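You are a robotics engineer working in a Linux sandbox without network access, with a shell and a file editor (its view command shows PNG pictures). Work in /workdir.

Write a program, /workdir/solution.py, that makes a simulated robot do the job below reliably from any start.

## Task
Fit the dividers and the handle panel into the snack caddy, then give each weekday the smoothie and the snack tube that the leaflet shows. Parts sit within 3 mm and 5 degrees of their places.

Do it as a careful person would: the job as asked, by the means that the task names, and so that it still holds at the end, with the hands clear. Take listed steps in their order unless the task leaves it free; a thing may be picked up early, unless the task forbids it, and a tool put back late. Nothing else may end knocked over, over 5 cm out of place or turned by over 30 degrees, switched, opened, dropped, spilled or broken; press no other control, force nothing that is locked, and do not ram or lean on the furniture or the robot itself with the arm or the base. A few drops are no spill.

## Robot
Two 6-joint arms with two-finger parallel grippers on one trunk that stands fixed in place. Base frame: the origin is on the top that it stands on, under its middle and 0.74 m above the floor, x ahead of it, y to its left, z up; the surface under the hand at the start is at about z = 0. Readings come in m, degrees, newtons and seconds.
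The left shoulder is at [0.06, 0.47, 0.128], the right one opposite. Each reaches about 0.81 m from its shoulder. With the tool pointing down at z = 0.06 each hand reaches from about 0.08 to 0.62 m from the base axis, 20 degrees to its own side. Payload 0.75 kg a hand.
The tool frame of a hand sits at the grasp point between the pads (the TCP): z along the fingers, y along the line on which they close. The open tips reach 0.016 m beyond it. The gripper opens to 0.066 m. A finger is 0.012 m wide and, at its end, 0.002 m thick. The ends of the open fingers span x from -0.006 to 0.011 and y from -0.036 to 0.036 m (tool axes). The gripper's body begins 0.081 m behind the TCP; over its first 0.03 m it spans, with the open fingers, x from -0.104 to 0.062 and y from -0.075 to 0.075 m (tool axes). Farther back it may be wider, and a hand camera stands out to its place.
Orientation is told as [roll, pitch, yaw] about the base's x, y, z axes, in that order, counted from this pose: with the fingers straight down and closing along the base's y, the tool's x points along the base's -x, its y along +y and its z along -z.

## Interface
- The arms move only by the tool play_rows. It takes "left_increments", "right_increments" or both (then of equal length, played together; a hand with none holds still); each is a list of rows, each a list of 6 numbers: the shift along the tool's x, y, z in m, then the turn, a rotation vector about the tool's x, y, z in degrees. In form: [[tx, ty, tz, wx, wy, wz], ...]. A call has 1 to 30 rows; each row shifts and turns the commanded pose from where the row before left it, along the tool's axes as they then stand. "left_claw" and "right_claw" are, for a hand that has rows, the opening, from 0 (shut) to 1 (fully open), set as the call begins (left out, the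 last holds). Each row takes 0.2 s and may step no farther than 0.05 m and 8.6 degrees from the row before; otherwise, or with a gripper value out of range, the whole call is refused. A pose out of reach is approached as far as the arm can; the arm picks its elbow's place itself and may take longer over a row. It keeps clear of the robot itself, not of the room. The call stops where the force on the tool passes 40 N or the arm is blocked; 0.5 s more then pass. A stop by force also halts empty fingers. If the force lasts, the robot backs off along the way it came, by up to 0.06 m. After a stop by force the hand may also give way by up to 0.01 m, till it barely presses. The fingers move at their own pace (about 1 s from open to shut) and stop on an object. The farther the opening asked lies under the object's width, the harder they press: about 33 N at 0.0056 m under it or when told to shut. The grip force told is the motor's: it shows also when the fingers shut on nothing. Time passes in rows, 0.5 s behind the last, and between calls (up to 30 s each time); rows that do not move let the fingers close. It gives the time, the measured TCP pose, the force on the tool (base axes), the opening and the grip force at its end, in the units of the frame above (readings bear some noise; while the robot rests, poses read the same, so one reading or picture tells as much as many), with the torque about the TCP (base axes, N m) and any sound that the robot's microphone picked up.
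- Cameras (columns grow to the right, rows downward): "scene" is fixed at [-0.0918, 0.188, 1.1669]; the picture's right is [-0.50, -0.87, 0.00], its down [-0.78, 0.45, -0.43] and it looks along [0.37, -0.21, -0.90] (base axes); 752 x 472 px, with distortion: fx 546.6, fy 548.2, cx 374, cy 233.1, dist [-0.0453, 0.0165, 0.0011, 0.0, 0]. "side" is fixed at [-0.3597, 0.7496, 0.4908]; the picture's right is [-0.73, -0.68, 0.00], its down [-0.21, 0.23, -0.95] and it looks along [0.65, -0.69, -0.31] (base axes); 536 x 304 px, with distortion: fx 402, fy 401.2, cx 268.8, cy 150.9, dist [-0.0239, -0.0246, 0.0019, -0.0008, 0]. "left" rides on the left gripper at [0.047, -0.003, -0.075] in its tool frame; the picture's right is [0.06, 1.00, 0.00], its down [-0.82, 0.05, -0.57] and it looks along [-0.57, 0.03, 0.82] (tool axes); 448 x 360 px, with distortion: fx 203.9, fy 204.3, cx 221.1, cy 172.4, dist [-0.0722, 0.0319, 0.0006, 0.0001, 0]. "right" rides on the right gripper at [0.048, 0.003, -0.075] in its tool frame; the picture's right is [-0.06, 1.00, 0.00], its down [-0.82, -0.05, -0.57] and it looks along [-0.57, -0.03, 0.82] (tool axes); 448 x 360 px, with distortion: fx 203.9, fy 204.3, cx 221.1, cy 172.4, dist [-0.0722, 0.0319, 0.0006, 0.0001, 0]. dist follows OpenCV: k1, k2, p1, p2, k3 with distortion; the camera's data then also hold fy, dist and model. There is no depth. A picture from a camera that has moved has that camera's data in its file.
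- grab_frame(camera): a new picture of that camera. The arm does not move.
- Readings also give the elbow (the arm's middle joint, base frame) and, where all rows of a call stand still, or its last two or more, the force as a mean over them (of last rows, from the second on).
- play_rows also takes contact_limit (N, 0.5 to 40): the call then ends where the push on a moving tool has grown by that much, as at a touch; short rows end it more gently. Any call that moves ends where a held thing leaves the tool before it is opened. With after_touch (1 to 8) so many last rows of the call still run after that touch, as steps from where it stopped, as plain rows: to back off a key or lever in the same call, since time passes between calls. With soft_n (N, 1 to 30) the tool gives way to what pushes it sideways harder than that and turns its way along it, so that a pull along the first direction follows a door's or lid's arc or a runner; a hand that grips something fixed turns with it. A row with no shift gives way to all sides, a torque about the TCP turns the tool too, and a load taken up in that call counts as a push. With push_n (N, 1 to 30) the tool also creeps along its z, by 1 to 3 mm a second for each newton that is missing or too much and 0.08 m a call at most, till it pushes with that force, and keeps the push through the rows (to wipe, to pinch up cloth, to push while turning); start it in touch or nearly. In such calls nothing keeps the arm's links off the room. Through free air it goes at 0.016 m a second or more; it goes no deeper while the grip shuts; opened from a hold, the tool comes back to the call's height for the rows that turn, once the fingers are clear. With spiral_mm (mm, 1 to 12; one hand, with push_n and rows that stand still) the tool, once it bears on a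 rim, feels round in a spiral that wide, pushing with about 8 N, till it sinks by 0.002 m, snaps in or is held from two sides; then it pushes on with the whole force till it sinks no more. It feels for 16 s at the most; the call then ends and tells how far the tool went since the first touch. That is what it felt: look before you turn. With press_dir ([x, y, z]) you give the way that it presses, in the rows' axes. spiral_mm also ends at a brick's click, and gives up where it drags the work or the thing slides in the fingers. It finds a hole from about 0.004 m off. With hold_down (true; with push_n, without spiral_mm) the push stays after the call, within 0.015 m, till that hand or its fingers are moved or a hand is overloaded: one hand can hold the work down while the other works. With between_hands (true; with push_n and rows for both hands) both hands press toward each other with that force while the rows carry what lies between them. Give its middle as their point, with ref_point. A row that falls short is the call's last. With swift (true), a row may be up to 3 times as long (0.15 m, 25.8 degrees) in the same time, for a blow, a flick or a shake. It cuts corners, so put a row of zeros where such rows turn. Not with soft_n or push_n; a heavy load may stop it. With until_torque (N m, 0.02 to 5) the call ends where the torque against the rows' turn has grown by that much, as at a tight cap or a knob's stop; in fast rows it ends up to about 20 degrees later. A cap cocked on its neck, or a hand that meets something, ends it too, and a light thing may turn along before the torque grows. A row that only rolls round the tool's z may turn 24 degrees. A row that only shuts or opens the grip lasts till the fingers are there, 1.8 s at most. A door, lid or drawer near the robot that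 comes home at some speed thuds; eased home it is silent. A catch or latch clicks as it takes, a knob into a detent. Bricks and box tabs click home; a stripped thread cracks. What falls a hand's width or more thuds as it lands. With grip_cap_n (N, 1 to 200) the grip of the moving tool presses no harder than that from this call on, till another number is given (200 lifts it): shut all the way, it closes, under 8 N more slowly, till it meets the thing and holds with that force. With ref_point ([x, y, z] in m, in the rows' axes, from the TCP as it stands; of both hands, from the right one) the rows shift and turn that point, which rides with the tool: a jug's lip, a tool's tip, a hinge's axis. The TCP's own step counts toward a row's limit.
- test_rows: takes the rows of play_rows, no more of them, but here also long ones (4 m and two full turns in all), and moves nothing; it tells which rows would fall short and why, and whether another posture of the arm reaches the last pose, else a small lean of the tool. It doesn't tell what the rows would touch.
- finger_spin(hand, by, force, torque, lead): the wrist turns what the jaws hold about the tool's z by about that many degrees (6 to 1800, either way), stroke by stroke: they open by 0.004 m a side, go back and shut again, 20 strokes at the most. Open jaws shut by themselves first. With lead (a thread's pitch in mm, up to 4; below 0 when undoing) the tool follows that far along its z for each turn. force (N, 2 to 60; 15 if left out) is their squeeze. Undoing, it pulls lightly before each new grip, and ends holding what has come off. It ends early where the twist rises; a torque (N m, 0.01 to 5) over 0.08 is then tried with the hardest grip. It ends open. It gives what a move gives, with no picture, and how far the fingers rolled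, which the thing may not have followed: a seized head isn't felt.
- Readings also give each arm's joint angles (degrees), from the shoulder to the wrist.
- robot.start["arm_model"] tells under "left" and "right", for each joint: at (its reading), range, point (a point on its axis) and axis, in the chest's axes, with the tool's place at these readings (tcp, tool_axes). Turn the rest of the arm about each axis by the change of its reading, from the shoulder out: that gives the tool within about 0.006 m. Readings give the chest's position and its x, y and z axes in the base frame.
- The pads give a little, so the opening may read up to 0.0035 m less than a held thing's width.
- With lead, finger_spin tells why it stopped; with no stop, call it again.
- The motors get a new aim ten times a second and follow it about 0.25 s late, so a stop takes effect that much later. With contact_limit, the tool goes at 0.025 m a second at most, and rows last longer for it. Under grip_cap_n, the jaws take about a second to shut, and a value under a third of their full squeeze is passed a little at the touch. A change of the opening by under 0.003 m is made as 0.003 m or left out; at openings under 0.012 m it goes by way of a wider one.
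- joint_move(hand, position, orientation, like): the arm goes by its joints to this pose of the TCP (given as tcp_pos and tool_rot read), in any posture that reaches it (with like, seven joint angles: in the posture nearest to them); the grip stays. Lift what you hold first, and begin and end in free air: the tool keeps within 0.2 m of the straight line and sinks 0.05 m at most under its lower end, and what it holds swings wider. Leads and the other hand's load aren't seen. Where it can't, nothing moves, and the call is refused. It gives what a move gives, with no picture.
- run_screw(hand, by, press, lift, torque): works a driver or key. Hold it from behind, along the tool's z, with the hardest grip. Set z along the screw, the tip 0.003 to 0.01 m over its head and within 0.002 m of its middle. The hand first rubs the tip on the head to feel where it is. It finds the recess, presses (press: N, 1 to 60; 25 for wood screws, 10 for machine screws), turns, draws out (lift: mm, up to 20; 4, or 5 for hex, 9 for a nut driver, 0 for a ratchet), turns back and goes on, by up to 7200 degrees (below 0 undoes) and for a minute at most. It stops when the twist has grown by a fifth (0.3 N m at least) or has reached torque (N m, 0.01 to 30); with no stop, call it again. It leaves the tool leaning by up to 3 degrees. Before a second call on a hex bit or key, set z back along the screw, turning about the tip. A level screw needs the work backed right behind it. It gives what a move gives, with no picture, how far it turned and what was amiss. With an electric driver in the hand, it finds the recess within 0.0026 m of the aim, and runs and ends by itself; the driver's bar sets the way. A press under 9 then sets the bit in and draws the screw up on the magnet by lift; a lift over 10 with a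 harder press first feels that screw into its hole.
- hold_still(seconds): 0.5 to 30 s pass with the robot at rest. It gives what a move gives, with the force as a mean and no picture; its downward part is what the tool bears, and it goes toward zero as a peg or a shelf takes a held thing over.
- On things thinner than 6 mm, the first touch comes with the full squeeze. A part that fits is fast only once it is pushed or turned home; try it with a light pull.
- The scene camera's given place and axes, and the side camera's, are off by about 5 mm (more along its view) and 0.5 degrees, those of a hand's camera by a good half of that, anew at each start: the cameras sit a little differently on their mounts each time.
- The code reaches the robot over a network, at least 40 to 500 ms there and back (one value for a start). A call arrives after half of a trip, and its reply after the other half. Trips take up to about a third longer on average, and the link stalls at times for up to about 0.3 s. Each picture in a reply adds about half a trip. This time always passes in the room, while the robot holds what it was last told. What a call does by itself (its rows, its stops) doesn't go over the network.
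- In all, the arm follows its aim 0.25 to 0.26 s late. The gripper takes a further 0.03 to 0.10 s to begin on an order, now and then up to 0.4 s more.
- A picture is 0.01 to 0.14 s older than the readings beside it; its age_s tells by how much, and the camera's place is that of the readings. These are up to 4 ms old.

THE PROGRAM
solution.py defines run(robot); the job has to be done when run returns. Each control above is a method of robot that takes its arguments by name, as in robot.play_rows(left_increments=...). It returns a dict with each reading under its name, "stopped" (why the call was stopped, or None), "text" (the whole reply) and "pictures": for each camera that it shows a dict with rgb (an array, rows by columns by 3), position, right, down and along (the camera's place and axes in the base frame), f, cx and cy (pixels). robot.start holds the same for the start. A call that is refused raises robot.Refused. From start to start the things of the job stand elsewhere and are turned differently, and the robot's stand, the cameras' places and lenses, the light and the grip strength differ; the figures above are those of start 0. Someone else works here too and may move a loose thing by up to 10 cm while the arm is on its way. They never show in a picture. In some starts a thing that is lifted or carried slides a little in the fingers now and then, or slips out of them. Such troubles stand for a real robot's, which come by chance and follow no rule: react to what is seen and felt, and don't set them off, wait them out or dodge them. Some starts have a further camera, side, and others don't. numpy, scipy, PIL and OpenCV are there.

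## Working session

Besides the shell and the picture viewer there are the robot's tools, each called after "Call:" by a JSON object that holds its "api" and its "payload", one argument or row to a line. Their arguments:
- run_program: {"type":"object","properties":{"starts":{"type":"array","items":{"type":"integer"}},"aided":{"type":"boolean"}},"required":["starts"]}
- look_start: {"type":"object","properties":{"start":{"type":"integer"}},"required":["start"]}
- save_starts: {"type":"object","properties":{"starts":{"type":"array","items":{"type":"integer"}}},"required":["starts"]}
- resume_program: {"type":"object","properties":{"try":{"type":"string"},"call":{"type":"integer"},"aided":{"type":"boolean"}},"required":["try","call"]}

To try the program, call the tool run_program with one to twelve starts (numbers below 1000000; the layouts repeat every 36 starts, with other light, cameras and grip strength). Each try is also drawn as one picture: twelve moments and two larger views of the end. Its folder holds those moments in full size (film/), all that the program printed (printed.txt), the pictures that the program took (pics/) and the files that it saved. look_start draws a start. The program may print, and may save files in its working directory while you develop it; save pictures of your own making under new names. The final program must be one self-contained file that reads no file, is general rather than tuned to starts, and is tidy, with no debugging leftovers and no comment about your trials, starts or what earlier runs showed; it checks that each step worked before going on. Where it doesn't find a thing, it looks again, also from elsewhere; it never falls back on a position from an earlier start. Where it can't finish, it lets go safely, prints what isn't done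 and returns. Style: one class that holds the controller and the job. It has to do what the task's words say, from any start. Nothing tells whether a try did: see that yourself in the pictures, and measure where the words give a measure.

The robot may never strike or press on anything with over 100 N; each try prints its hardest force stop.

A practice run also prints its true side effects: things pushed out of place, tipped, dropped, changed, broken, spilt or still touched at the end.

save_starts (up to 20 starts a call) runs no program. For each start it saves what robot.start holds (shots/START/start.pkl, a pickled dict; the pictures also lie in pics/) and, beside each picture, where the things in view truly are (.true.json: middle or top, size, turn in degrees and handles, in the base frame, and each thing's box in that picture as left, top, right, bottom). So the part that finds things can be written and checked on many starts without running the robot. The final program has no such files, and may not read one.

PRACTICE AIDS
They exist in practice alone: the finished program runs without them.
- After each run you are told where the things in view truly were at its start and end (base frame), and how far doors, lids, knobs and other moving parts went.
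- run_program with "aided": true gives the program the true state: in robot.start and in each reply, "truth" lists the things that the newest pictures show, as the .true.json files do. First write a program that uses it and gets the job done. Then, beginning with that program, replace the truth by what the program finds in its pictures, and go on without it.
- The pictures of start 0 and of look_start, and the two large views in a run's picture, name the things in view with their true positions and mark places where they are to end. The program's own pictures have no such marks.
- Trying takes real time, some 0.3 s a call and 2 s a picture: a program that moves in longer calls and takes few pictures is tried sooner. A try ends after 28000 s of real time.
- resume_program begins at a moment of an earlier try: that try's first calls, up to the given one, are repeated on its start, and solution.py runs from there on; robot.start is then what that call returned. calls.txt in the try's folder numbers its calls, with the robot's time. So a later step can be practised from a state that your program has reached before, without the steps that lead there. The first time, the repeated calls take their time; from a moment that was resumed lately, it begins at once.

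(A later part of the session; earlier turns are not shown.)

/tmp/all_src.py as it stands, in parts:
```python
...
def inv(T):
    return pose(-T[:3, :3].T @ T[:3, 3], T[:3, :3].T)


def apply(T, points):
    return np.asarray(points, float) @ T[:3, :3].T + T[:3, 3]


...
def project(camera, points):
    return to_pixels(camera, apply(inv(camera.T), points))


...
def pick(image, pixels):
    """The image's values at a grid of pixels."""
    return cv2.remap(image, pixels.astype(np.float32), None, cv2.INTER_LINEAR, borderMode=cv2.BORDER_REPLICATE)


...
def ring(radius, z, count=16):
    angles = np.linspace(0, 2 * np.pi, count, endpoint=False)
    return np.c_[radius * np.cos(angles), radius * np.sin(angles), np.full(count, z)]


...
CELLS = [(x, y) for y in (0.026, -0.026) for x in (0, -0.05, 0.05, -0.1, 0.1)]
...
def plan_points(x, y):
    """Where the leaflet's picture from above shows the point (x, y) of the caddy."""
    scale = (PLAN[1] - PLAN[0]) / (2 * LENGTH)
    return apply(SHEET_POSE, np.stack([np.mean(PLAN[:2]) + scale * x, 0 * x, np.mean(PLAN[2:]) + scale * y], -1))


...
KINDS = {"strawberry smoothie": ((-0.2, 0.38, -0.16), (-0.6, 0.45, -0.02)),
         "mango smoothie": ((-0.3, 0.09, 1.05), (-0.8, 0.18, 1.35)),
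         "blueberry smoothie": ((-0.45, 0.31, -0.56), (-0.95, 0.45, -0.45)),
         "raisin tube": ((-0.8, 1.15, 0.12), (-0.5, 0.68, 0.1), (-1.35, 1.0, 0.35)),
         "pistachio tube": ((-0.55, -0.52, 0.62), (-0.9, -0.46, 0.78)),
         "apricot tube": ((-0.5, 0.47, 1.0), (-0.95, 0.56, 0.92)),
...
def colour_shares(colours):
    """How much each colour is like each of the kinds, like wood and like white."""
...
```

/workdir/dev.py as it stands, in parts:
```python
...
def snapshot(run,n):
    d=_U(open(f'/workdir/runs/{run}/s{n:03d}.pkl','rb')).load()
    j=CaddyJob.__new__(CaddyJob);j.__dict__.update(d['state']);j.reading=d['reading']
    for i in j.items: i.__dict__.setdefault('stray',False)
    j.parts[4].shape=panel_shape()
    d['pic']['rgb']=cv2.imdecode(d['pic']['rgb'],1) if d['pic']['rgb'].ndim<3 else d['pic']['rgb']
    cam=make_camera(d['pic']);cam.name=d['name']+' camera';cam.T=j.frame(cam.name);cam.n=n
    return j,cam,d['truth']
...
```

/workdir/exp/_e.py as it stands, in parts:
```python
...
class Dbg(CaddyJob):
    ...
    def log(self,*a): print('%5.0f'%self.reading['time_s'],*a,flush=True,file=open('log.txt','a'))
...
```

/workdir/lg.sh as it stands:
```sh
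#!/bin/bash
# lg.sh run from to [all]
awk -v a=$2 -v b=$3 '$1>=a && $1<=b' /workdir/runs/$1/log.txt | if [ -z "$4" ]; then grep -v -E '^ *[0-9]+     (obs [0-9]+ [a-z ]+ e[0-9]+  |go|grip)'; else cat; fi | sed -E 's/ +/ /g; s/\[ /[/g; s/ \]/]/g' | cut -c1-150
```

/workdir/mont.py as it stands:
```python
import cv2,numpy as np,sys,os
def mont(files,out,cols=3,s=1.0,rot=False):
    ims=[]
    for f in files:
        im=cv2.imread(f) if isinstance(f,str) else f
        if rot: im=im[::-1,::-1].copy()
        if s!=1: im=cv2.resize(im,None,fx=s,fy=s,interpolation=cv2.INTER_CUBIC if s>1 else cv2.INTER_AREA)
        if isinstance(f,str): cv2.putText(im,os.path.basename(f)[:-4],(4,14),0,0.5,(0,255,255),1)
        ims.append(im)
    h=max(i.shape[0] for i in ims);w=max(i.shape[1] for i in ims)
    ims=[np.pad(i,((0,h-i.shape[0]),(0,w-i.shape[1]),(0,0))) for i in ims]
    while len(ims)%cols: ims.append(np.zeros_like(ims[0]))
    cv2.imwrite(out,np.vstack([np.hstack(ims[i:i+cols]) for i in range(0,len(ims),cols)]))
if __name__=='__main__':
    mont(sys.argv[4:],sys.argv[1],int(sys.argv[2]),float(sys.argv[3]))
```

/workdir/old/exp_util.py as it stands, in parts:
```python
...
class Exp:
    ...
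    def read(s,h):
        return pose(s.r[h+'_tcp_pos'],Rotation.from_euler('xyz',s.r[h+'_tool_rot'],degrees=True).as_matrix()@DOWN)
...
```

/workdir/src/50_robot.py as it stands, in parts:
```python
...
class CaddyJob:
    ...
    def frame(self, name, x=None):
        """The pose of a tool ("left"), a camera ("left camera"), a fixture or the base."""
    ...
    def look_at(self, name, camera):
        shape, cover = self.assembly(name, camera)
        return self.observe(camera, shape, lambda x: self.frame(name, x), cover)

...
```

```bash
cd /workdir && sed -n 1,204p src/60_parts.py; sed -n 226,253p src/60_parts.py
```

```text
    # ------------------------------------------------------------ moving the caddy

    def bring_caddy(self, suits):
        """Slides the caddy, if need be, to the place nearest to its own that suits(place, with a margin or not)."""
        shifts = np.array([(x, y, yaw) for x in np.arange(-10, 6) * 0.015 for y in np.arange(-4, 11) * 0.015
                           for yaw in np.arange(-9, 10) * 10.0])
        for _ in range(3):
            places = self.home + shifts[np.argsort(shifted(0, shifts))]
            if suits(self.x[SLOT["caddy"]], False):
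                return
            points = np.vstack([self.obstacles("caddy", *self.contents()).points] + [
                apply(self.frame(name), edge_points(FIXTURES[name])) for name in self.found & {"rack", "board"}])
            points = points[points[:, 2] < RIM]
            suited = (place for place in places if self.way_is_free(place, points) and suits(place, True))
            if not any(self.slide_caddy(place) for place in suited):
                break
        raise RuntimeError("the caddy cannot be brought to a suitable place")

    def contents(self):
        return [thing for thing in self.things() if thing.on == "caddy"]

    def way_is_free(self, goal, points):
        gaps = [(abs(apply(inv(flat_pose(*place)), points)[:, :2]) - (LENGTH, WIDTH)).max(1).min()
                for place in np.linspace(self.x[SLOT["caddy"]], goal, 7)]
        return min(gaps[1:]) > min(gaps[0] - 0.002, 0.008)

    def slide_caddy(self, goal):
        """Pinches a wall and slides the caddy to the goal (x, y, yaw); False if no hand can."""
        stations = [flat_pose(*place) for place in np.linspace(self.x[SLOT["caddy"]], goal, 7)]
        inside, outside = self.obstacles("caddy"), self.obstacles("caddy", *self.contents())
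        for grip in wall_grips():
            for hand, arm in self.arms.items():
                way = [reach(arm.chain, T @ grip, 5) for T in (raised(stations[0], 0.05), *stations)]
                if (not self.held(hand) and all(q is not None for q in way) and abs(np.diff(way, axis=0)).max() < 60
                        and gripper_gap(stations[0] @ grip, 0.028, inside) > 0.003
                        and all(gripper_gap(T @ grip, 0.028, outside) > 0.005 for T in stations)):
                    self.drag(hand, grip, goal)
                    return True
        return False

    def drag(self, hand, grip, goal):
        self.park(OTHER[hand])
        for camera in islice(self.caddy_views(hand, 55), 1):
            self.check("caddy", camera)
        self.travel(hand, raised(self.frame("caddy") @ grip, 0.05), 0.028)
        self.check("caddy", self.snap(hand))
        self.settle(hand, raised(self.frame("caddy") @ grip, 0.035), 0.0015)
        self.move(hand, self.frame("caddy") @ grip)
        if self.grip(hand, 0) < WALL - 0.002:
            raise RuntimeError("the fingers have missed the caddy's wall")
        start = self.x[SLOT["caddy"]]
        count = int(np.linalg.norm((goal - start) / (0.008, 0.008, 3))) + 2
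        try:
            self.trace(hand, [flat_pose(*place) @ grip for place in np.linspace(start, goal, count)[1:]])
        finally:
            T = self.frame(hand) @ inv(grip)
            self.doubt("caddy", (0.005, 0.005, 4), (*T[:2, 3], goal[2] + wrap(bearing(T[:, 0]) - goal[2])))
        self.grip(hand, 0.028)
        self.move(hand, raised(self.frame(hand), 0.05))
        self.check("caddy", self.snap(hand))
        self.park(hand)

    # ------------------------------------------------------------ dividers and panel

    def assemble(self):
        for part in self.parts:
            if part.on in ("base", None):
                self.fetch_fallen(part)
            if part.on == "caddy":
                continue
            self.bring_caddy(self.suits_assembly)
            hand, grip, seat = self.seat_plan(part, self.free_seats(part)[0], self.frame("caddy"), 3)
            if part.on == "rack":
                self.pick_plate(part, hand, grip)
            self.post_observer(OTHER[hand], self.frame("caddy") @ seat, grip)
            self.seat_plate(part, hand, seat)

    def free_seats(self, part):
        """The seats that are left for a part, those far from the right hand's camera first."""
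        if part.size is PANEL:
            return SEATS[4:]
        taken, shoulder = [other.T[0, 3] for other in self.contents()], self.arms["right"].chain.shoulder
        seats = [seat for seat in SEATS[:4] if all(abs(seat[0, 3] - x) > 0.01 for x in taken)]
        return sorted(seats, key=lambda seat: -np.linalg.norm((self.frame("caddy") @ seat)[:3, 3] - shoulder))

    def pick_poses(self, part, hand, grip):
        """Of the two poses that stand for a plate, as its faces are alike, those in which a hand reaches that grip."""
        turns = (self.place(part), self.place(part) @ flat_pose(0, 0, 180))
        return [T for T in turns if reach(self.arms[hand].chain, T @ grip) is not None]

    def plate_holds(self, part):
        """The hands and grips by which a part is held or may be taken."""
        if part.on in HANDS:
            return [(part.on, part.taken.grip)]
        if part.on == "rack":
            return [("left", grip) for grip in plate_grips(part.size)]
        obstacles = self.obstacles(part)
        return [(hand, grip) for hand, grip in product(HANDS, plate_grips(part.size) + bar_grips())
                if any(gripper_gap(T @ grip, 0.025, obstacles) > -0.001 for T in self.pick_poses(part, hand, grip))]

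    def seat_plan(self, part, seat, caddy, room):
        """The best hand and grip for a seat, and the seat turned to suit them; None if no arm has that much room."""
        plans = []
        for (hand, grip), turned in product(self.plate_holds(part), (seat, seat @ flat_pose(0, 0, 180))):
            chain, tool = self.arms[hand].chain, caddy @ turned @ grip
            least = min(joint_room(chain, solve(chain, raised(tool, height))) for height in (0, RIM + 0.01))
            if least > room:
                plans.append((min(least, 25) - 0.5 * (180 - tilt(grip)) + 20 * (hand == "left"), hand, grip, turned))
        return max(plans, key=lambda plan: plan[0])[1:] if plans else None

    def suits_assembly(self, place, margin):
        """Whether the seats that are left are within reach, with room for the gripper."""
        caddy, tools = flat_pose(*place), []
        for part in [part for part in self.parts if part.on != "caddy"][:1] + self.parts[4:]:
            for seat in self.free_seats(part):
                plan = self.seat_plan(part, seat, caddy, 14 if margin else 4)
                if not plan:
                    return False
                tools.append(caddy @ plan[2] @ plan[1])
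        obstacles = self.obstacles("caddy", *self.parts)
        return all(gripper_gap(T, 0.02, obstacles) > (0.008 if margin else 0.002) for T in tools)

    def post_observer(self, hand, seat, grip):
        """Puts a hand's camera where it sees the face of a plate in that seat, away from the hand with that grip."""
        def drawback(azimuth):
            behind_other = max(0, np.cos(np.radians(azimuth - normal)) * grip[1, 2])
            return abs(abs(wrap(azimuth - normal, 180)) - 35) + 0.3 * abs(azimuth - ahead) + 100 * behind_other

        target, normal = seat[:3, 3] + (0, 0, 0.06), bearing(seat[:, 1])
        ahead = bearing(target - self.arms[hand].chain.shoulder)
        azimuths = sorted(ahead + np.arange(-60, 61, 10), key=drawback)
        for elevation in (38, 50):
            for camera in self.lookouts(hand, target, azimuths, elevation, 0.3):
                return self.check("caddy", camera)
        raise RuntimeError("there is no room to watch the caddy")

    def pick_plate(self, part, hand, grip):
        def poised(gap):
            tool = self.place(part) @ grip
            return raised(tool, gap) if part.on == "rack" else tool @ pose((0, 0, -gap))

        def look():
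            if part.on == "rack":
                self.check("rack", self.snap(hand))
            elif not self.look_at_focus(self.snap(hand)):
                raise RuntimeError(f"the {part.name} is not where it was")

        obstacles, turns = self.obstacles(part), self.pick_poses(part, hand, grip)
        if not turns:
            raise RuntimeError(f"the {part.name} is out of reach")
        best = max(turns, key=lambda T: gripper_gap(T @ grip, 0.025, obstacles))
        self.attend(part, np.multiply(PANEL_SPREAD, 0.6 * (part.on != "rack")), T=inv(self.frame(part.on)) @ best)
        self.travel(hand, poised(0.05), 0.025)
        look()
        self.settle(hand, poised(0.03), 0.002)
        look()
        self.move(hand, poised(0))
        self.settle(hand, poised(0), 0.0012)
        self.grasp(hand, grip, part.size.thickness if abs(grip[1, 1]) > 0.5 else BAR)

    def fetch_fallen(self, part):
        """Takes the panel up again after it has slipped out, unless it has dropped into its seat."""
        sightings = (self.spot_panel(part, camera) and self.inspect_panel(part) for camera in self.views())
        if part.size is not PANEL or not any(sightings):
            raise RuntimeError(f"the {part.name} is lost")
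        seat = self.frame("caddy") @ SEATS[4]
        if apart(self.place(part), seat) > 0.005:
            plan = self.seat_plan(part, SEATS[4], self.frame("caddy"), -99)
            if not plan:
                raise RuntimeError("the panel has fallen out of reach")
            self.pick_plate(part, *plan[:2])
            self.park(part.on)
        else:
            self.attend(part, np.zeros(6), "caddy", SEATS[4])
            self.confirm(part, HANDS[:1], SEATED, 0.003)

    def spot_panel(self, part, camera):
        """Searches a picture for the panel, standing where it belongs or toppled anywhere; notes its pose."""
        pixels = np.dstack(np.meshgrid(*map(np.arange, camera.size))).reshape(-1, 2)
        table = self.outside("table", *TABLE, on_level(camera, pixels, 0.02)).reshape(camera.rgb.shape[:2]) < 0
        shown = table & (depth_map(camera, self.cover(camera, "caddy", *self.parts)) > 2)
        dark = np.float32(shown * np.clip(5 * (self.white[camera.name][0] - camera.channels[..., 0] - 0.75), 0, 1))
        poses = [self.frame("rack") @ RACK_PLACES[4]]
        poses += [raised(self.frame("caddy") @ SEATS[4], lift) for lift in (0, 0.02, 0.04)]
        poses += fall_guesses(camera, dark, True) + fall_guesses(camera, dark, False)
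        cover = self.cover(camera, part)
        fit = max((fit_panel(camera, T, cover) for T in poses), key=lambda fit: fit.merit * fit.score)
        if fit.score < SURE_SCORE or fit.support < 35:
            return False
        self.attend(part, PANEL_SPREAD, "base", fit.T)
        return True

    def inspect_panel(self, part):
        """Whether the nearer hand's camera also sees the fallen panel."""
        target = apply(self.place(part), PANEL_MIDDLE[:3, 3])
        ways = {hand: target - arm.chain.shoulder for hand, arm in self.arms.items()}
        hand = min(HANDS, key=lambda hand: np.linalg.norm(ways[hand]) - 0.1 * (hand == "left"))
        azimuths = bearing(ways[hand]) + np.array([0, 30, -30])
        self.park(OTHER[hand])
        seen = any(self.spot_panel(part, camera) for camera in self.lookouts(hand, target, azimuths, 60, 0.27))
        self.park(hand)
        return seen


    def seat_plate(self, part, hand, seat):
        hands = (OTHER[hand], hand)
        if self.focus is not part:
            self.attend(part, np.zeros(6))
        self.travel(hand, self.over(hand, self.frame("caddy") @ seat, DEPTH + 0.014))
        for sway in (0.001, 0.0018, 0.0024, 0.003, 0.0024):
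            for height in (0.005, 0.004):
                self.watch(hands)
                self.settle(hand, self.over(hand, self.frame("caddy") @ seat, DEPTH + height))
            self.lower_plate(part, seat, DEPTH + 0.001, DEPTH - 0.009, 2, sway)
            if self.watch(hands[:1]) and self.heights(part, seat).max() < DEPTH - 0.0045:
                break
            self.move(hand, raised(self.frame(hand), 0.014), free=False)
        else:
            raise RuntimeError(f"the {part.name} does not enter its grooves")
        self.move(hand, self.over(hand, self.frame("caddy") @ seat, -0.002), 0.004, free=False)
        self.check("caddy", *map(self.snap, hands))
        for _ in range(3):
            if self.heights(part, seat).max() < 0.0025:
                break
            self.lower_plate(part, seat, self.heights(part, seat).mean(), -0.004, 2, 0.0012)
            self.watch(hands)
        else:
            raise RuntimeError(f"the {part.name} does not go down in its grooves")
        self.release(hand, "caddy", seat, 0.03)
        self.confirm(part, hands, SEATED, 0.003)
```

```bash
cd /workdir && cat > t71.py <<'E'
# leaflet reading on all runs that have snapshots
exec(open("dev.py").read())
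import re
np.set_printoptions(precision=2,suppress=True,linewidth=200)
out=[]
for r in sorted(glob.glob('runs/0[123]*')):
    try: L=open(r+'/log.txt').read().split('\n')
    except Exception: continue
    for i,l in enumerate(L):
        if ' plan ' in l and 'obs' in L[i-1]:
            n=int(L[i-1].split()[2])
            try:
                j,cam,tr=snapshot(r[5:],n);j.look_at('leaflet',cam)
            except Exception as e: continue
            spots = np.array(CELLS)[:, None] + np.vstack([ring(0.004, 0, 6), ring(0.008, 0, 12)])[:, :2]
            points = apply(j.frame("leaflet"), plan_points(spots[..., 0], spots[..., 1]))
            colours = pick(cam.channels, project(cam, points))
            out.append(dict(run=r[5:],n=n,col=colours,white=j.white[cam.name],rgb=pick(cam.rgb.astype(np.float32),project(cam,points)),log=l))
pickle.dump(out,open('/tmp/plans.pkl','wb'));print(len(out))
E
python3 t71.py; python3 - <<'E'
exec(open("dev.py").read())
j,cam,tr=snapshot('034_start579126',9);j2,cam2,_=snapshot('034_start37039',9)
cv2.imwrite('v/a.png',np.hstack([cv2.resize(c.rgb[...,::-1],None,fx=1.5,fy=1.5) for c in (cam,cam2)]))
print(j.white,j2.white)
E
grep -n "channels" src/00*.py src/10*.py | head; grep -n "^CELLS" -A3 src/*.py
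```

```text
236
{'scene camera': array([4.942, 0.109, 0.284], dtype=float32), 'left camera': array([5.242, 0.121, 0.148], dtype=float32), 'right camera': array([5.105, 0.137, 0.3  ], dtype=float32)} {'scene camera': array([5.293, 0.049, 0.019], dtype=float32), 'left camera': array([5.353, 0.055, 0.006], dtype=float32), 'right camera': array([ 5.36 , -0.007,  0.018], dtype=float32)}
src/10_vision.py:10:    Its channels are brightness, red against green and green against blue, all logarithmic."""
src/10_vision.py:18:                  channels=np.dstack([cv2.GaussianBlur(log.mean(2), (0, 0), 0.5),
src/10_vision.py:63:    """A grid of places at the height level, the picture's channels there, and which of them it shows."""
src/10_vision.py:73:    return grid, pick(camera.channels, pixels), shown
src/10_vision.py:157:    profile = sum(pick(camera.channels, (pixels + shift * along)[:, None] + s[:, None] * normals[:, None])
src/10_vision.py:169:def edge_field(channels):
src/10_vision.py:171:    gx, gy = (cv2.Sobel(channels, -1, *order, scale=1 / 8) for order in ((1, 0), (0, 1)))
src/10_vision.py:188:        field = camera.maps.get("field") or camera.maps.setdefault("field", edge_field(camera.channels))
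src/10_vision.py:307:    grid, channels, shown = top_view(camera, level, cover)
src/10_vision.py:309:    power, angle = edge_field(channels)
src/20_models.py:16:CELLS = [(x, y) for y in (0.026, -0.026) for x in (0, -0.05, 0.05, -0.1, 0.1)]
src/20_models.py-17-SEATS = [flat_pose(x, 0, 90, FLOOR) for x in GROOVES] + [flat_pose(0, 0, 0, FLOOR)]
src/20_models.py-18-
src/20_models.py-19-
```

View /workdir/v/a.png

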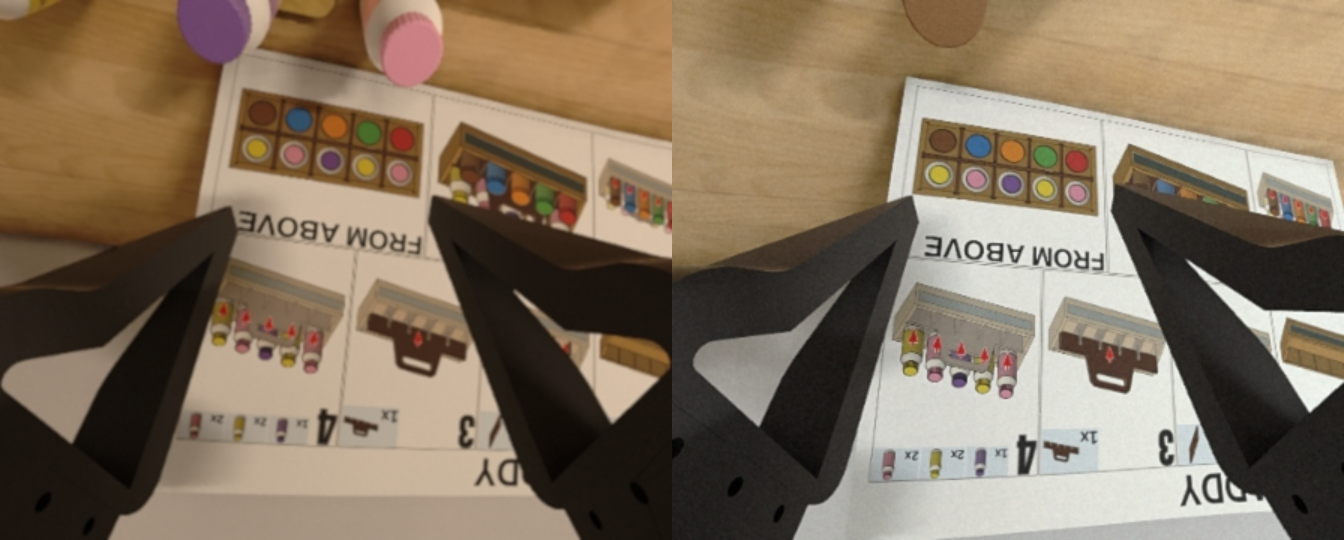

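```bash
cd /workdir && cat > t72.py <<'E'
exec(open("dev.py").read())
from scipy.optimize import linear_sum_assignment
np.set_printoptions(precision=2,suppress=True,linewidth=200)
out=pickle.load(open('/tmp/plans.pkl','rb'));names=list(KINDS)
true=[2,1,0,0,1,5,4,6,3,7]
M=np.array([np.median(o['col']-o['white'],1) for o in out])
for k in range(10): print(names[true[k]][:4],M[:,k].mean(0),M[:,k].std(0),M[:,k].min(0),M[:,k].max(0))
rows=[]
for o in out:
    s=colour_shares(o['col']-o['white'])[...,:8].mean(1)
    own=s[range(10),true];t=s.copy();t[range(10),true]=0;k=(own-t.max(1)).argmin()
    a=linear_sum_assignment(-np.log(s[:,true]+1e-3))[1]
    rows.append(((own-t.max(1))[k],o['run'],o['n'],names[true[k]][:3],own[k],names[t[k].argmax()][:3],t[k].max(),np.median(o['col'][k]-o['white'],0),own.min(),np.array(true)[a].tolist()==true))
for r in sorted(rows,key=lambda r:r[0])[:14]: print(*[('%.2f'%x if isinstance(x,np.floating) else x) for x in r])
print(sum(r[-1] for r in rows),len(rows),sorted(round(float(r[-2]),2) for r in rows)[:10])
E
python3 t72.py; sed -n 5,24p src/10_vision.py; grep -n "def plan_points" -B3 -A8 src/*.py; head -30 src/00_geometry.py
```

```text
blue [-0.66  0.37 -0.59] [0.07 0.05 0.08] [-0.84  0.26 -0.77] [-0.43  0.48 -0.38]
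mang [-0.44  0.1   1.08] [0.07 0.   0.07] [-0.61  0.09  0.45] [-0.23  0.12  1.26]
stra [-0.28  0.41 -0.16] [0.07 0.01 0.03] [-0.46  0.37 -0.27] [-0.09  0.45 -0.09]
stra [-0.26  0.4  -0.15] [0.07 0.02 0.03] [-0.56  0.23 -0.27] [-0.08  0.44  0.04]
mang [-0.48  0.11  1.14] [0.07 0.   0.06] [-0.65  0.09  0.96] [-0.26  0.12  1.3 ]
apri [-0.68  0.52  1.  ] [0.07 0.01 0.06] [-0.88  0.48  0.84] [-0.46  0.58  1.2 ]
pist [-0.77 -0.55  0.76] [0.08 0.05 0.05] [-0.97 -0.73  0.6 ] [-0.53 -0.46  0.93]
cash [-0.72 -0.65 -0.46] [0.08 0.05 0.05] [-0.92 -0.76 -0.61] [-0.47 -0.51 -0.38]
rais [-0.91  1.19  0.08] [0.08 0.07 0.04] [-1.13  0.9  -0.03] [-0.69  1.39  0.22]
almo [-1.06  0.51  0.37] [0.09 0.05 0.05] [-1.32  0.37  0.19] [-0.82  0.6   0.49]
-0.33 034_start579126 10 alm 0.20 rai 0.52 [-0.95  0.51  0.19] 0.20 True
-0.23 034_start579126 9 alm 0.22 rai 0.45 [-0.96  0.51  0.2 ] 0.22 True
0.17 027_start75 10 alm 0.48 rai 0.31 [-1.15  0.59  0.3 ] 0.48 True
0.24 029_start93 10 alm 0.41 rai 0.18 [-1.02  0.52  0.26] 0.41 True
0.26 029_start93 9 alm 0.42 rai 0.15 [-1.    0.52  0.26] 0.42 True
0.31 027_start75 9 alm 0.55 rai 0.24 [-1.15  0.59  0.31] 0.55 True
0.34 021_start47 10 alm 0.50 rai 0.16 [-1.2   0.55  0.3 ] 0.50 True
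0.34 026_start102 10 man 0.43 alm 0.09 [-0.55  0.1   0.45] 0.43 True
0.37 023_start55 10 alm 0.52 rai 0.15 [-1.02  0.55  0.29] 0.52 True
0.38 023_start55 9 alm 0.51 rai 0.13 [-1.13  0.54  0.29] 0.51 True
0.39 034_start934011 10 alm 0.52 rai 0.14 [-0.98  0.54  0.3 ] 0.52 True
0.41 027_start102 10 alm 0.51 rai 0.10 [-1.16  0.52  0.31] 0.51 True
0.41 034_start934011 9 alm 0.50 rai 0.09 [-1.08  0.52  0.3 ] 0.50 True
0.42 019_start39 9 alm 0.58 rai 0.16 [-1.17  0.57  0.32] 0.58 True
236 236 [0.2, 0.22, 0.41, 0.42, 0.43, 0.48, 0.5, 0.5, 0.51, 0.51]
CELL = 0.0025


def make_camera(picture):
    """A picture with its lens and its pose T (x right, y down, z along the view).
    Its channels are brightness, red against green and green against blue, all logarithmic."""
    u, _, vt = np.linalg.svd(np.array([picture["right"], picture["down"], picture["along"]]).T)
    rgb = np.ascontiguousarray(picture["rgb"])
    log = np.log(rgb.astype(np.float32) + 14)
    tint = np.dstack([log[..., 0] - log[..., 1], log[..., 1] - log[..., 2]])
    return Record(rgb=rgb, size=np.array(rgb.shape[1::-1]), T=pose(picture["position"], u @ vt), maps={},
                  K=np.array([[picture["f"], 0, picture["cx"]], [0, picture.get("fy", picture["f"]), picture["cy"]],
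                              [0, 0, 1.0]]), dist=np.array(picture.get("dist", np.zeros(5)), float),
                  channels=np.dstack([cv2.GaussianBlur(log.mean(2), (0, 0), 0.5),
                                      1.2 * cv2.GaussianBlur(tint, (0, 0), 0.9)]))


def to_pixels(camera, local):
    """Pixels of points in the camera's axes; points far outside the view stay outside it."""
    z = np.maximum(local[..., 2], 1e-4)
src/20_models.py-116-    return add_shape(new_shape(), sheet, SHEET_POSE)
src/20_models.py-117-
src/20_models.py-118-
src/20_models.py:119:def plan_points(x, y):
src/20_models.py-120-    """Where the leaflet's picture from above shows the point (x, y) of the caddy."""
src/20_models.py-121-    scale = (PLAN[1] - PLAN[0]) / (2 * LENGTH)
src/20_models.py-122-    return apply(SHEET_POSE, np.stack([np.mean(PLAN[:2]) + scale * x, 0 * x, np.mean(PLAN[2:]) + scale * y], -1))
src/20_models.py-123-
src/20_models.py-124-
src/20_models.py-125-# ---------------------------------------------------------------- the robot
src/20_models.py-126-# Sections of a finger: z, its two x, and its two y counted from the pad.
src/20_models.py-127-
"""Assembles the snack caddy and fills it as its leaflet shows.

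Things are found by laying edge models over the pictures. The same fits tell where each hand truly is,
so every grip and every insertion is aimed by sight and checked afterwards.
"""
from contextlib import suppress
from functools import lru_cache
from itertools import chain as chained, islice, product
from types import SimpleNamespace as Record

import cv2
import numpy as np
from scipy.spatial import ConvexHull, KDTree
from scipy.spatial.transform import Rotation

# ---------------------------------------------------------------- poses (4 x 4; metres and degrees)

DOWN = np.diag([-1.0, 1.0, -1.0])
LINK_TO_TOOL = np.array([[0.0, 0, 1], [0, 1, 0], [-1, 0, 0]])


def rot(axis, degrees):
    c, s = np.cos(np.radians(degrees)), np.sin(np.radians(degrees))
    if axis == "x":
        return np.array([[1, 0, 0], [0, c, -s], [0, s, c]])
    if axis == "y":
        return np.array([[c, 0, s], [0, 1, 0], [-s, 0, c]])
    return np.array([[c, -s, 0], [s, c, 0], [0, 0, 1]])
```

```bash
cd /workdir && cat > t73.py <<'E'
exec(open("dev.py").read())
np.set_printoptions(precision=3,suppress=True,linewidth=200)
out=pickle.load(open('/tmp/plans.pkl','rb'));names=list(KINDS)
true=[2,1,0,0,1,5,4,6,3,7]
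MIX=np.float32([[1/3,1.2,0],[1/3,-1.2,1.2],[1/3,0,-1.2]])
W=np.array([o['white'] for o in out]);print(W.mean(0),W.std(0),W.min(0),W.max(0))
rgb=lambda c:np.exp(c@np.linalg.inv(MIX))-14
def bal(c,w,REF=np.float32([5.3,0.06,0.08])): return np.log(np.maximum(rgb(c),0)*rgb(REF)/rgb(w)+14)@MIX-REF
print(rgb(np.float32([5.3,0.06,0.08])))
for f in (lambda c,w:c-w,bal):
    M=np.array([np.median(f(o['col'],o['white']),1) for o in out])
    for k in (0,2,4,5,6,7,8,9): print(names[true[k]][:4],M[:,k].mean(0),M[:,k].std(0))
    rows=[]
    for o in out:
        s=colour_shares(f(o['col'],o['white']))[...,:8].mean(1)
        own=s[range(10),true];t=s.copy();t[range(10),true]=0;rows.append((own-t.max(1)).min())
    print(np.sort(rows)[:12])
E
python3 t73.py; grep -n "white\[" src/*.py; cat t46.py | head -40; echo; cat t47.py | head -30; echo; cat t48.py | head -30
```

```text
[5.221 0.074 0.112] [0.094 0.032 0.049] [ 4.993 -0.007 -0.014] [5.465 0.158 0.3  ]
[197.782 187.453 174.461]
blue [-0.657  0.371 -0.595] [0.074 0.047 0.077]
stra [-0.284  0.408 -0.156] [0.068 0.012 0.032]
mang [-0.483  0.107  1.145] [0.072 0.004 0.058]
apri [-0.678  0.52   0.999] [0.074 0.014 0.056]
pist [-0.766 -0.552  0.764] [0.078 0.053 0.05 ]
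cash [-0.719 -0.648 -0.463] [0.077 0.046 0.051]
rais [-0.914  1.189  0.079] [0.08  0.069 0.038]
almo [-1.058  0.51   0.366] [0.087 0.047 0.048]
[-0.329 -0.23   0.172  0.236  0.264  0.311  0.338  0.345  0.365  0.38   0.386  0.406]
blue [-0.664  0.378 -0.601] [0.075 0.053 0.082]
stra [-0.286  0.411 -0.156] [0.067 0.014 0.032]
mang [-0.49   0.108  1.168] [0.072 0.004 0.069]
apri [-0.689  0.525  1.028] [0.075 0.018 0.068]
pist [-0.775 -0.557  0.781] [0.08  0.058 0.06 ]
cash [-0.726 -0.656 -0.466] [0.078 0.052 0.054]
rais [-0.928  1.206  0.09 ] [0.083 0.081 0.033]
almo [-1.074  0.519  0.386] [0.091 0.054 0.038]
[0.236 0.296 0.328 0.351 0.354 0.498 0.508 0.51  0.512 0.534 0.538 0.539]
src/50_robot.py:252:        shares, offers, taken = colour_shares(camera.channels - self.white[camera.name]), [], []
src/60_parts.py:183:        dark = np.float32(shown * np.clip(5 * (self.white[camera.name][0] - camera.channels[..., 0] - 0.75), 0, 1))
src/80_job.py:11:            self.white[camera.name] = table_colour(camera, self.cover(camera)) - np.float32(WOOD[0])
src/80_job.py:39:        shares = colour_shares(colours - self.white[camera.name])[..., :len(KINDS)].mean(1)
# survey regression: t46.py out runs...
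exec(open("dev.py").read())
import re
out={};t0=time.time()
for f in sorted(sum([glob.glob(f'runs/{r}_start*/log.txt') for r in sys.argv[2:]],[])):
    run=f.split('/')[1]
    for n in map(int,re.findall(r'survey (\d+)',open(f).read())):
        j,cam,tr=snapshot(run,n)
        if 'board' not in j.found: continue
        res=[]
        for it in j.survey(cam):
            P=j.place(it);m=apply(P,(0,0,it.size.height/2))
            c=[(np.linalg.norm(m-t['centre']),abs(t['tilt']-tilt(P))) for t in tr if t['name']==it.name]
            res.append((it.name,*(min(c) if c else (9,0))))
        out[run,n,cam.name[0]]=res
pickle.dump(out,open(sys.argv[1],'wb'));print(len(out),time.time()-t0)

import pickle,numpy as np,sys
for f in sys.argv[1:]:
    o=pickle.load(open(f,'rb'))
    for c in 'srl':
        r=[(k,x) for k,v in o.items() if k[2]==c for x in v];d=np.array([x[1] for k,x in r])
        bad=[(k[0][9:],k[1],x[0][:3],round(x[1]*1e3),round(x[2])) for k,x in r if x[1]>0.025 or x[2]>20]
        print(f,c,len(r),'median %.1f'%(np.median(d)*1e3),'bad',len(bad),bad[:25])

import pickle,re,sys
for a,b in (('/tmp/sv_old.pkl','/tmp/sv_new.pkl'),('/tmp/sv_old2.pkl','/tmp/sv_new2.pkl')):
    o,n=(pickle.load(open(f,'rb')) for f in (a,b));miss=[[],[]]
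    for k in o:
        if k[2]=='s': continue
        s=open(f'runs/{k[0]}/log.txt').read();i=s.index('survey %d '%k[1]);m=re.findall(r'MOVE (\w+ \w+)',s[:i])
        for z,d in zip(miss,(o,n)):
            if m and not any(x[0]==m[-1] and x[1]<0.02 for x in d[k]): z.append((k[0][9:],k[1],m[-1][:3]))
    print('target missed old',miss[0],'\n new',miss[1])
```

```bash
cd /workdir && ./lg.sh 034_start451430 755 815 all | cut -c1-150 | head -50; sed -n '/^def make_chain/,$p' src/00_geometry.py; sed -n '/the robot$/,$p' src/20_models.py
```

```text
 755 go left 1 [120. -83. 108.] miss [0.2 0.7 -2.6] [0.1 0.3 -0.] F [0.0, 9.6, -2.0] o54.1
 756 go left 3 [120. -83. 84.] miss [0.2 3.2 -5.1] [0. 0.6 -0.1] F [0.3, -2.0, 2.7] o54.1
 757 go left 1 [120. -83. 84.] miss [0.6 0.7 0.9] [-0. 0.3 0.1] F [-0.6, 9.6, -1.6] o54.1
 759 grip left [0 14] -> 0.0361 13.0
 761 go left 4 [119. -83. 115.] miss [-0.3 0.7 1.3] [0. -0.1 0.3] F [0.4, -0.5, -3.8] o36.1
 764 go left 15 [280. 33. 230.] miss [4. 2.2 0.7] [-0.1 0. -0.4] F [4.2, -9.0, 2.7] o36.1
 764 obs 178 left e324 0.59/264 [0.9 3. -0.3] [0.5 -0.1 -0.2]
 764 obs 178 left e54 0.85/71 [1.2 0. 1.2] [0. -0.3 0.]
 764 foot [-5.7 -7.7 139.2] tilt 0.3
 767 go left 5 [279. 35. 153.] miss [-0.6 1.1 -2.6] [0.1 0.4 -0.1] F [1.2, -0.8, 1.5] o36.1
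 767 obs 179 left e324 FAILED 0.52/233 [0. 0. 0.] [0. 0. 0.]
 767 obs 179 left e324 FAILED 0.53/232 [0. 0. 0.] [0. 0. 0.]
 767 obs 179 left e324 FAILED 0.53/232 [0. 0. 0.] [0. 0. 0.]
 767 find caddy 179 False [288.5 1.7] 194.2
 767 TROUBLE RuntimeError('the caddy is not where it was')
 770 grip left [0 14] -> 0.0361 12.4
 772 grip right [0.06] -> 0.0621 0.0
 778 go left 25 [300. 470. 300.] miss [-1.5 -1. 0.8] [-0.3 -0.3 0.4] F [2.5, -1.4, 1.5] o36.1
 778 obs 180 scene e324 0.64/127 [-0.3 0. -2.6] [0.2 -0. 0.]
 778 find caddy 180 True [286.5 6.4] 194.5
 778 STEP fill cpu 139
 778 obs 181 scene e324 0.65/129 [0.3 0.3 -1.2] [0.1 -0. -0.1]
 778 survey 181 scene man_:6 unknown []
 786 go right 18 [294. -50. 217.] miss [2.3 2.5 2.7] [-0. -0.5 -0.] F [-4.4, -5.6, -3.1] o66.0
 786 obs 182 right e324 0.75/342 [1.1 5.9 -0.2] [-0. -0.2 -0.4]
 786 survey 182 right unknown []
 790 go right 11 [247. -14. 222.] miss [0.2 -1.9 -0.1] [0.2 0.2 -0.3] F [-2.0, -3.4, -1.5] o66.0
 790 obs 183 right e324 0.69/329 [-0.7 0.1 0.1] [0.3 -0. 0.]
 790 survey 183 right unknown []
 790 MOVE apricot tube left 10 gaps [10.4 2.7] cell
 796 go left 22 [278. 36. 229.] miss [20.3 23.7 46.9] [-0.5 -0. -4.] F [-3.9, 7.7, -4.7] ADRIFT o36.1
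 797 go left 2 [278. 36. 270.] miss [27.7 22.6 40.2] [-0.4 0.6 -4.3] F [-3.9, 9.9, -5.8] ADRIFT o36.1
 799 go left 4 [278. 36. 270.] miss [25.7 21.4 41.2] [-0.6 0.6 -4.1] F [6.1, -9.9, 5.9] ADRIFT o36.1
 799 TROUBLE RuntimeError('the left arm does not get to its goal')
 800 grip left [0 14] -> 0.0361 13.3
 800 grip right [0.07] -> 0.066 0.1
 801 go left 21 [300. 470. 300.] miss [34.6 -368.2 58.2] [10.2 0.6 64.4] F [-1.3, 2.7, -3.3] ADRIFT o36.1
 808 go left 24 [300. 470. 300.] miss [0.1 0.1 0.1] [-0.1 -0.3 -0.2] F [3.1, -1.0, 2.1] o36.1
 813 go right 21 [300. -470. 300.] miss [0.7 -1.9 -2.7] [0.2 -0.4 0.2] F [3.5, 0.9, 2.7] o66.0
 813 obs 184 scene e324 0.64/128 [-0.2 -0.1 -0.6] [0.1 -0. -0.1]
 813 find caddy 184 True [285.5 5.8] 194.4
 813 STEP fill cpu 145
 813 obs 185 scene e324 0.65/129 [0.1 0.1 -0.6] [0.1 -0. 0.]
 813 survey 185 scene man_:3 unknown []
def make_chain(model, chest):
    points = np.array(model["point"]) + chest
    mirror = np.sign(model["axis"][0][2])
    signs = np.array([mirror, 1, 1, mirror, 1, mirror])
    q = np.delete(model["at"], 2) * signs
    elbow = rot("z", -q[0]) @ (points[3] - points[1])
    return Record(shoulder=points[1], signs=signs, limits=np.delete(np.array(model["range"]), 2, axis=0), wall=-1.0,
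                  upper=np.linalg.norm(elbow), fore=np.linalg.norm(points[5] - points[3]),
                  hand=np.linalg.norm(model["tcp"] + chest - points[5]),
                  bend=np.degrees(np.arctan2(elbow[0], elbow[2])) - q[1])


def links(chain, q):
    """Elbow, wrist and tool pose."""
    waist = rot("z", q[0])
    elbow = chain.shoulder + waist @ rot("y", q[1] + chain.bend)[:, 2] * chain.upper
    forearm = waist @ rot("y", q[1] + q[2] - 90)
    wrist = elbow + forearm[:, 0] * chain.fore
    R = forearm @ rot("x", q[3]) @ rot("y", q[4]) @ rot("x", q[5]) @ LINK_TO_TOOL
    return elbow, wrist, pose(wrist + R[:, 2] * chain.hand, R)


def forward(chain, q):
    return links(chain, q)[2]


def solve(chain, T, near=None):
    """Joints for a tool pose, continuing from the joints near if given; None where it is out of reach."""
    d = T[:3, 3] - T[:3, 2] * chain.hand - chain.shoulder
    span, upper, fore = np.linalg.norm(d), chain.upper, chain.fore
    if not 0.08 < span < upper + fore:
        return None
    at_shoulder = np.arccos((upper ** 2 + span ** 2 - fore ** 2) / (2 * upper * span))
    at_elbow = np.arccos((upper ** 2 + fore ** 2 - span ** 2) / (2 * upper * fore))
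    shoulder = np.degrees(np.arctan2(np.hypot(d[0], d[1]), d[2]) - at_shoulder) - chain.bend
    elbow = 180 - np.degrees(at_elbow) + chain.bend
    M = (rot("z", bearing(d)) @ rot("y", shoulder + elbow - 90)).T @ T[:3, :3] @ LINK_TO_TOOL.T
    pitch = np.degrees(np.arccos(np.clip(M[0, 0], -1, 1)))
    q = np.array([bearing(d), shoulder, elbow, bearing((-M[2, 0], M[1, 0])), pitch, bearing((M[0, 2], M[0, 1]))])
    return q if near is None else near + wrap(q - near)


def wall_room(chain, q):
    """Degrees that the shoulder can swing till the elbow's housing meets the wall on the right."""
    sideways = (rot("z", q[0]) @ rot("y", q[1]))[1]
    return np.degrees((chain.shoulder[1] + 0.31 * sideways[2] - abs(sideways[:2]) @ (0.03, 0.045) - chain.wall) / 0.31)


def off_the_wall(chain, q):
    while q is not None and wall_room(chain, q) < 3.1 and q[1] < 0:
        q = q + (0, 0.5, -0.5, 0, 0, 0)
    return q


def joint_room(chain, q):
    """Degrees left to the nearest joint limit, to the stretched elbow, to the straight wrist and to the wall."""
    if q is None:
        return -90.0
    return min((q - chain.limits[:, 0]).min(), (chain.limits[:, 1] - q).min(), q[2] - chain.bend - 24, q[4] - 14,
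               wall_room(chain, q))


def foot_gap(chain, T, opening):
    """How far a hand at the pose T is from being held off its own foot."""
    spread = np.outer(np.sign(HAND_BALLS[:, 1]) * (HAND_BALLS[:, 2] > -0.05), (0, opening / 2, 0))
    balls = apply(T, HAND_BALLS[:, :3] + spread) - chain.shoulder * (1, 1, 0)
    ways = np.maximum(balls[:, None] - FOOT_POSTS[:, :3], (-1, -1, 0))
    return (np.linalg.norm(ways, axis=2) - FOOT_POSTS[:, 3] - HAND_BALLS[:, 3:]).min()


def give(chain, q):
    """For each joint, how far it sags under the arm's weight and how far its friction lets it trail."""
    elbow, wrist, T = links(chain, q)
    outward = rot("z", q[0])[:, 0]
    upper, fore, hand = np.diff([chain.shoulder, elbow, wrist, T[:3, 3]], axis=0) @ outward
    sag = np.array([0, 2.85 * upper + 2 * fore + 1.1 * hand, 2 * fore + 1.1 * hand, 0, 1.8 * hand, 0])
    return sag, np.array([0.3, 0.17 + 0.45 * abs(sag[1]), 0.42, 0.15, 0.12, 0.3])


def reach(chain, T, room=3.0):
    """Joints for a tool pose that lies comfortably within reach, else None."""
    q = solve(chain, T)
    return q if joint_room(chain, q) >= room and foot_gap(chain, T, 0.03) > 0 else None


def straight_way(chain, q, T, step, turn=4.0):
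    """Joints along the straight way from the joints q to the tool pose T, as far as it is within reach."""
    way = [q]
    for goal in between(forward(chain, q), T, step, turn):
        q = solve(chain, goal, q)
        if q is None or (q < chain.limits[:, 0]).any() or (q > chain.limits[:, 1]).any():
            break
        way.append(q)
    return way


def way_aloft(chain, q, height):
    """Straight up as far as the arm reaches, then on to the height by swinging the shoulder back."""
    way, T = [q], forward(chain, q)
    while T[2, 3] < height - 1e-4 and len(way) < 40:
        higher = off_the_wall(chain, solve(chain, raised(T, min(0.02, height - T[2, 3])), way[-1]))
        way.append(higher if joint_room(chain, higher) > 3 else off_the_wall(chain, way[-1] - (0, 2.0, 0, 0, 0, 0)))
        T = forward(chain, way[-1])
    return way


def swung_way(chain, stops, height):
    """From one set of joint angles to the next, with the tool never under the height."""
    way = []
    for a, b in zip(stops, stops[1:]):
        way += list(np.linspace(a, b, int(np.linalg.norm((b - a) * (1, 1, 1, 0.6, 0.6, 0.6)) / 5) + 2))[1:]
    return [way_aloft(chain, off_the_wall(chain, q), height)[-1] for q in way]
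# ---------------------------------------------------------------- the robot
# Sections of a finger: z, its two x, and its two y counted from the pad.

FULL_OPENING, TIP, FOOT, MAST, PADS = 0.066, 0.016, 0.1, 0.045, pose((0.0025, 0, 0.007))
FINGER = ((TIP, -0.003, 0.009, 0.0, 0.0015), (-0.025, -0.018, 0.021, 0.004, 0.024),
          (-0.04, -0.026, 0.029, 0.005, 0.026), (-0.065, -0.022, 0.025, 0.006, 0.026))
GRIPPER_BLOCKS = (((-0.03, 0.03), (-0.075, 0.075), (-0.09, -0.063)), ((-0.112, -0.03), (-0.03, 0.03), (-0.125, -0.081)),
                  ((-0.04, 0.04), (-0.04, 0.04), (-0.23, -0.09)), ((0.03, 0.062), (-0.012, 0.012), (-0.087, -0.064)))
RAIL = ((-0.03, 0.0085), (-0.075, 0.075), (-0.09, -0.0725))
GRIPPER_CORNERS = np.array([(x, y, z) for xs, ys, zs in GRIPPER_BLOCKS for x in xs for y in ys for z in zs])


@lru_cache(None)
def gripper_shape(millimetres, body=True, margin=0.0):
    """The fingers at an opening, with the gripper's whole body or with only their rail."""
    shape, gap = new_shape(), millimetres / 2000
    for side in (-1, 1):
        for sections in (FINGER[:2], FINGER[1:]):
            add_solid(shape, [(x, side * (gap + y), z) for z, x0, x1, y0, y1 in sections
                              for x in (x0, x1) for y in (y0, y1)], margin)
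    for block in GRIPPER_BLOCKS if body else [RAIL]:
        add_block(shape, *block, margin)
    return shape


def finger_edges(opening):
    """The edges by which a hand's camera knows its own fingers."""
    shape = new_shape()
    for side in (-1, 1):
        near, far = (0.00836, side * (opening / 2 + 0.0002), 0.0158), (-0.0017, side * (opening / 2 + 0.0002), 0.0158)
        add_edge(shape, near, far, darker=(0, side, 0), weight=3)
        add_edge(shape, far, (-0.02374, side * (opening / 2 + 0.00628), -0.045), darker=(0, side, 0))
        add_edge(shape, np.add(near, (0, side * 0.0004, 0)), (0.01348, side * (opening / 2 + 0.01478), -0.012),
                 darker=(0, 0, -1))
    return shape


def arm_shape(chain, q, opening):
    """A whole arm with its foot, a little thicker than it is."""
    elbow, wrist, T = links(chain, q)
    shape = add_shape(new_shape(), gripper_shape(round(opening * 1000), margin=0.005), T)
    box = np.array([(x, y, z) for x in (-1, 1) for y in (-1, 1) for z in (-1, 1)]) @ rot("z", q[0]).T
    for a, b, half in ((chain.shoulder * [1, 1, 0.4], chain.shoulder, 0.065), (chain.shoulder, elbow, 0.05),
                       (elbow, wrist, 0.04)):
        add_solid(shape, np.vstack([a + half * box, b + half * box]))
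    return shape


def wall_grips():
    """Tool poses, in the caddy's axes, that pinch one of its walls; the better ones first."""
    middle = WIDTH - (WALL + PAD) / 2
    spots = [(x, side * middle, 0) for x in (0, -0.05, 0.05, -0.1, 0.1) for side in (-1, 1)]
    spots += [(side * (LENGTH - WIDTH + middle), y, 90) for y in (-0.026, 0.026) for side in (-1, 1)]
    return [tool_pose((x, y, RIM - 0.008), yaw + flip, lean) for lean in (0, 15, 30, 45) for x, y, yaw in spots
            for flip in (0, 180)]


def plate_grips(size):
    """Tool poses, in a plate's axes, that pinch it by its faces."""
    x, depth, leans = (0, 0.008, (0, 10, 20, 30)) if size is PANEL else (-0.012, 0.02, (10, 20, 30))
    return [tool_pose((x, 0, size.height - depth), 0, lean) @ pose((0, 0, -0.6 * TIP)) for lean in leans]


def bar_grips():
    """Tool poses, in the panel's axes, that pinch its handle's bar by the edges, with one finger in the hole."""
    bar = pose((0, 0, PANEL.height - 0.007), rot("x", 90))
    return [bar @ tool_pose((0, 0, 0), flip, lean) @ pose((0, 0, 0.005 - TIP))
            for lean in (0, -15, 15) for flip in (0, 180)]


def gripper_gap(T, opening, obstacles):
    """How far the gripper at the pose T stays from the obstacles' points, from their two walls and from the table."""
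    local = (obstacles.points - T[:3, 3]) @ T[:3, :3]
    local = local[(abs(local - (-0.025, 0, -0.107)) < (0.11, 0.1, 0.145)).all(1)]
    solids = gripper_shape(round(opening * 1000)).solids
    gaps = [(local @ planes[:, :3].T + planes[:, 3]).max(1).min() for planes in solids] if len(local) else []
    x, y, z = apply(T, GRIPPER_CORNERS).T
    return min(0.022, obstacles.far_wall - x.max(), y.min() - obstacles.right_wall, z.min() - BOARD_TOP, *gaps)
```

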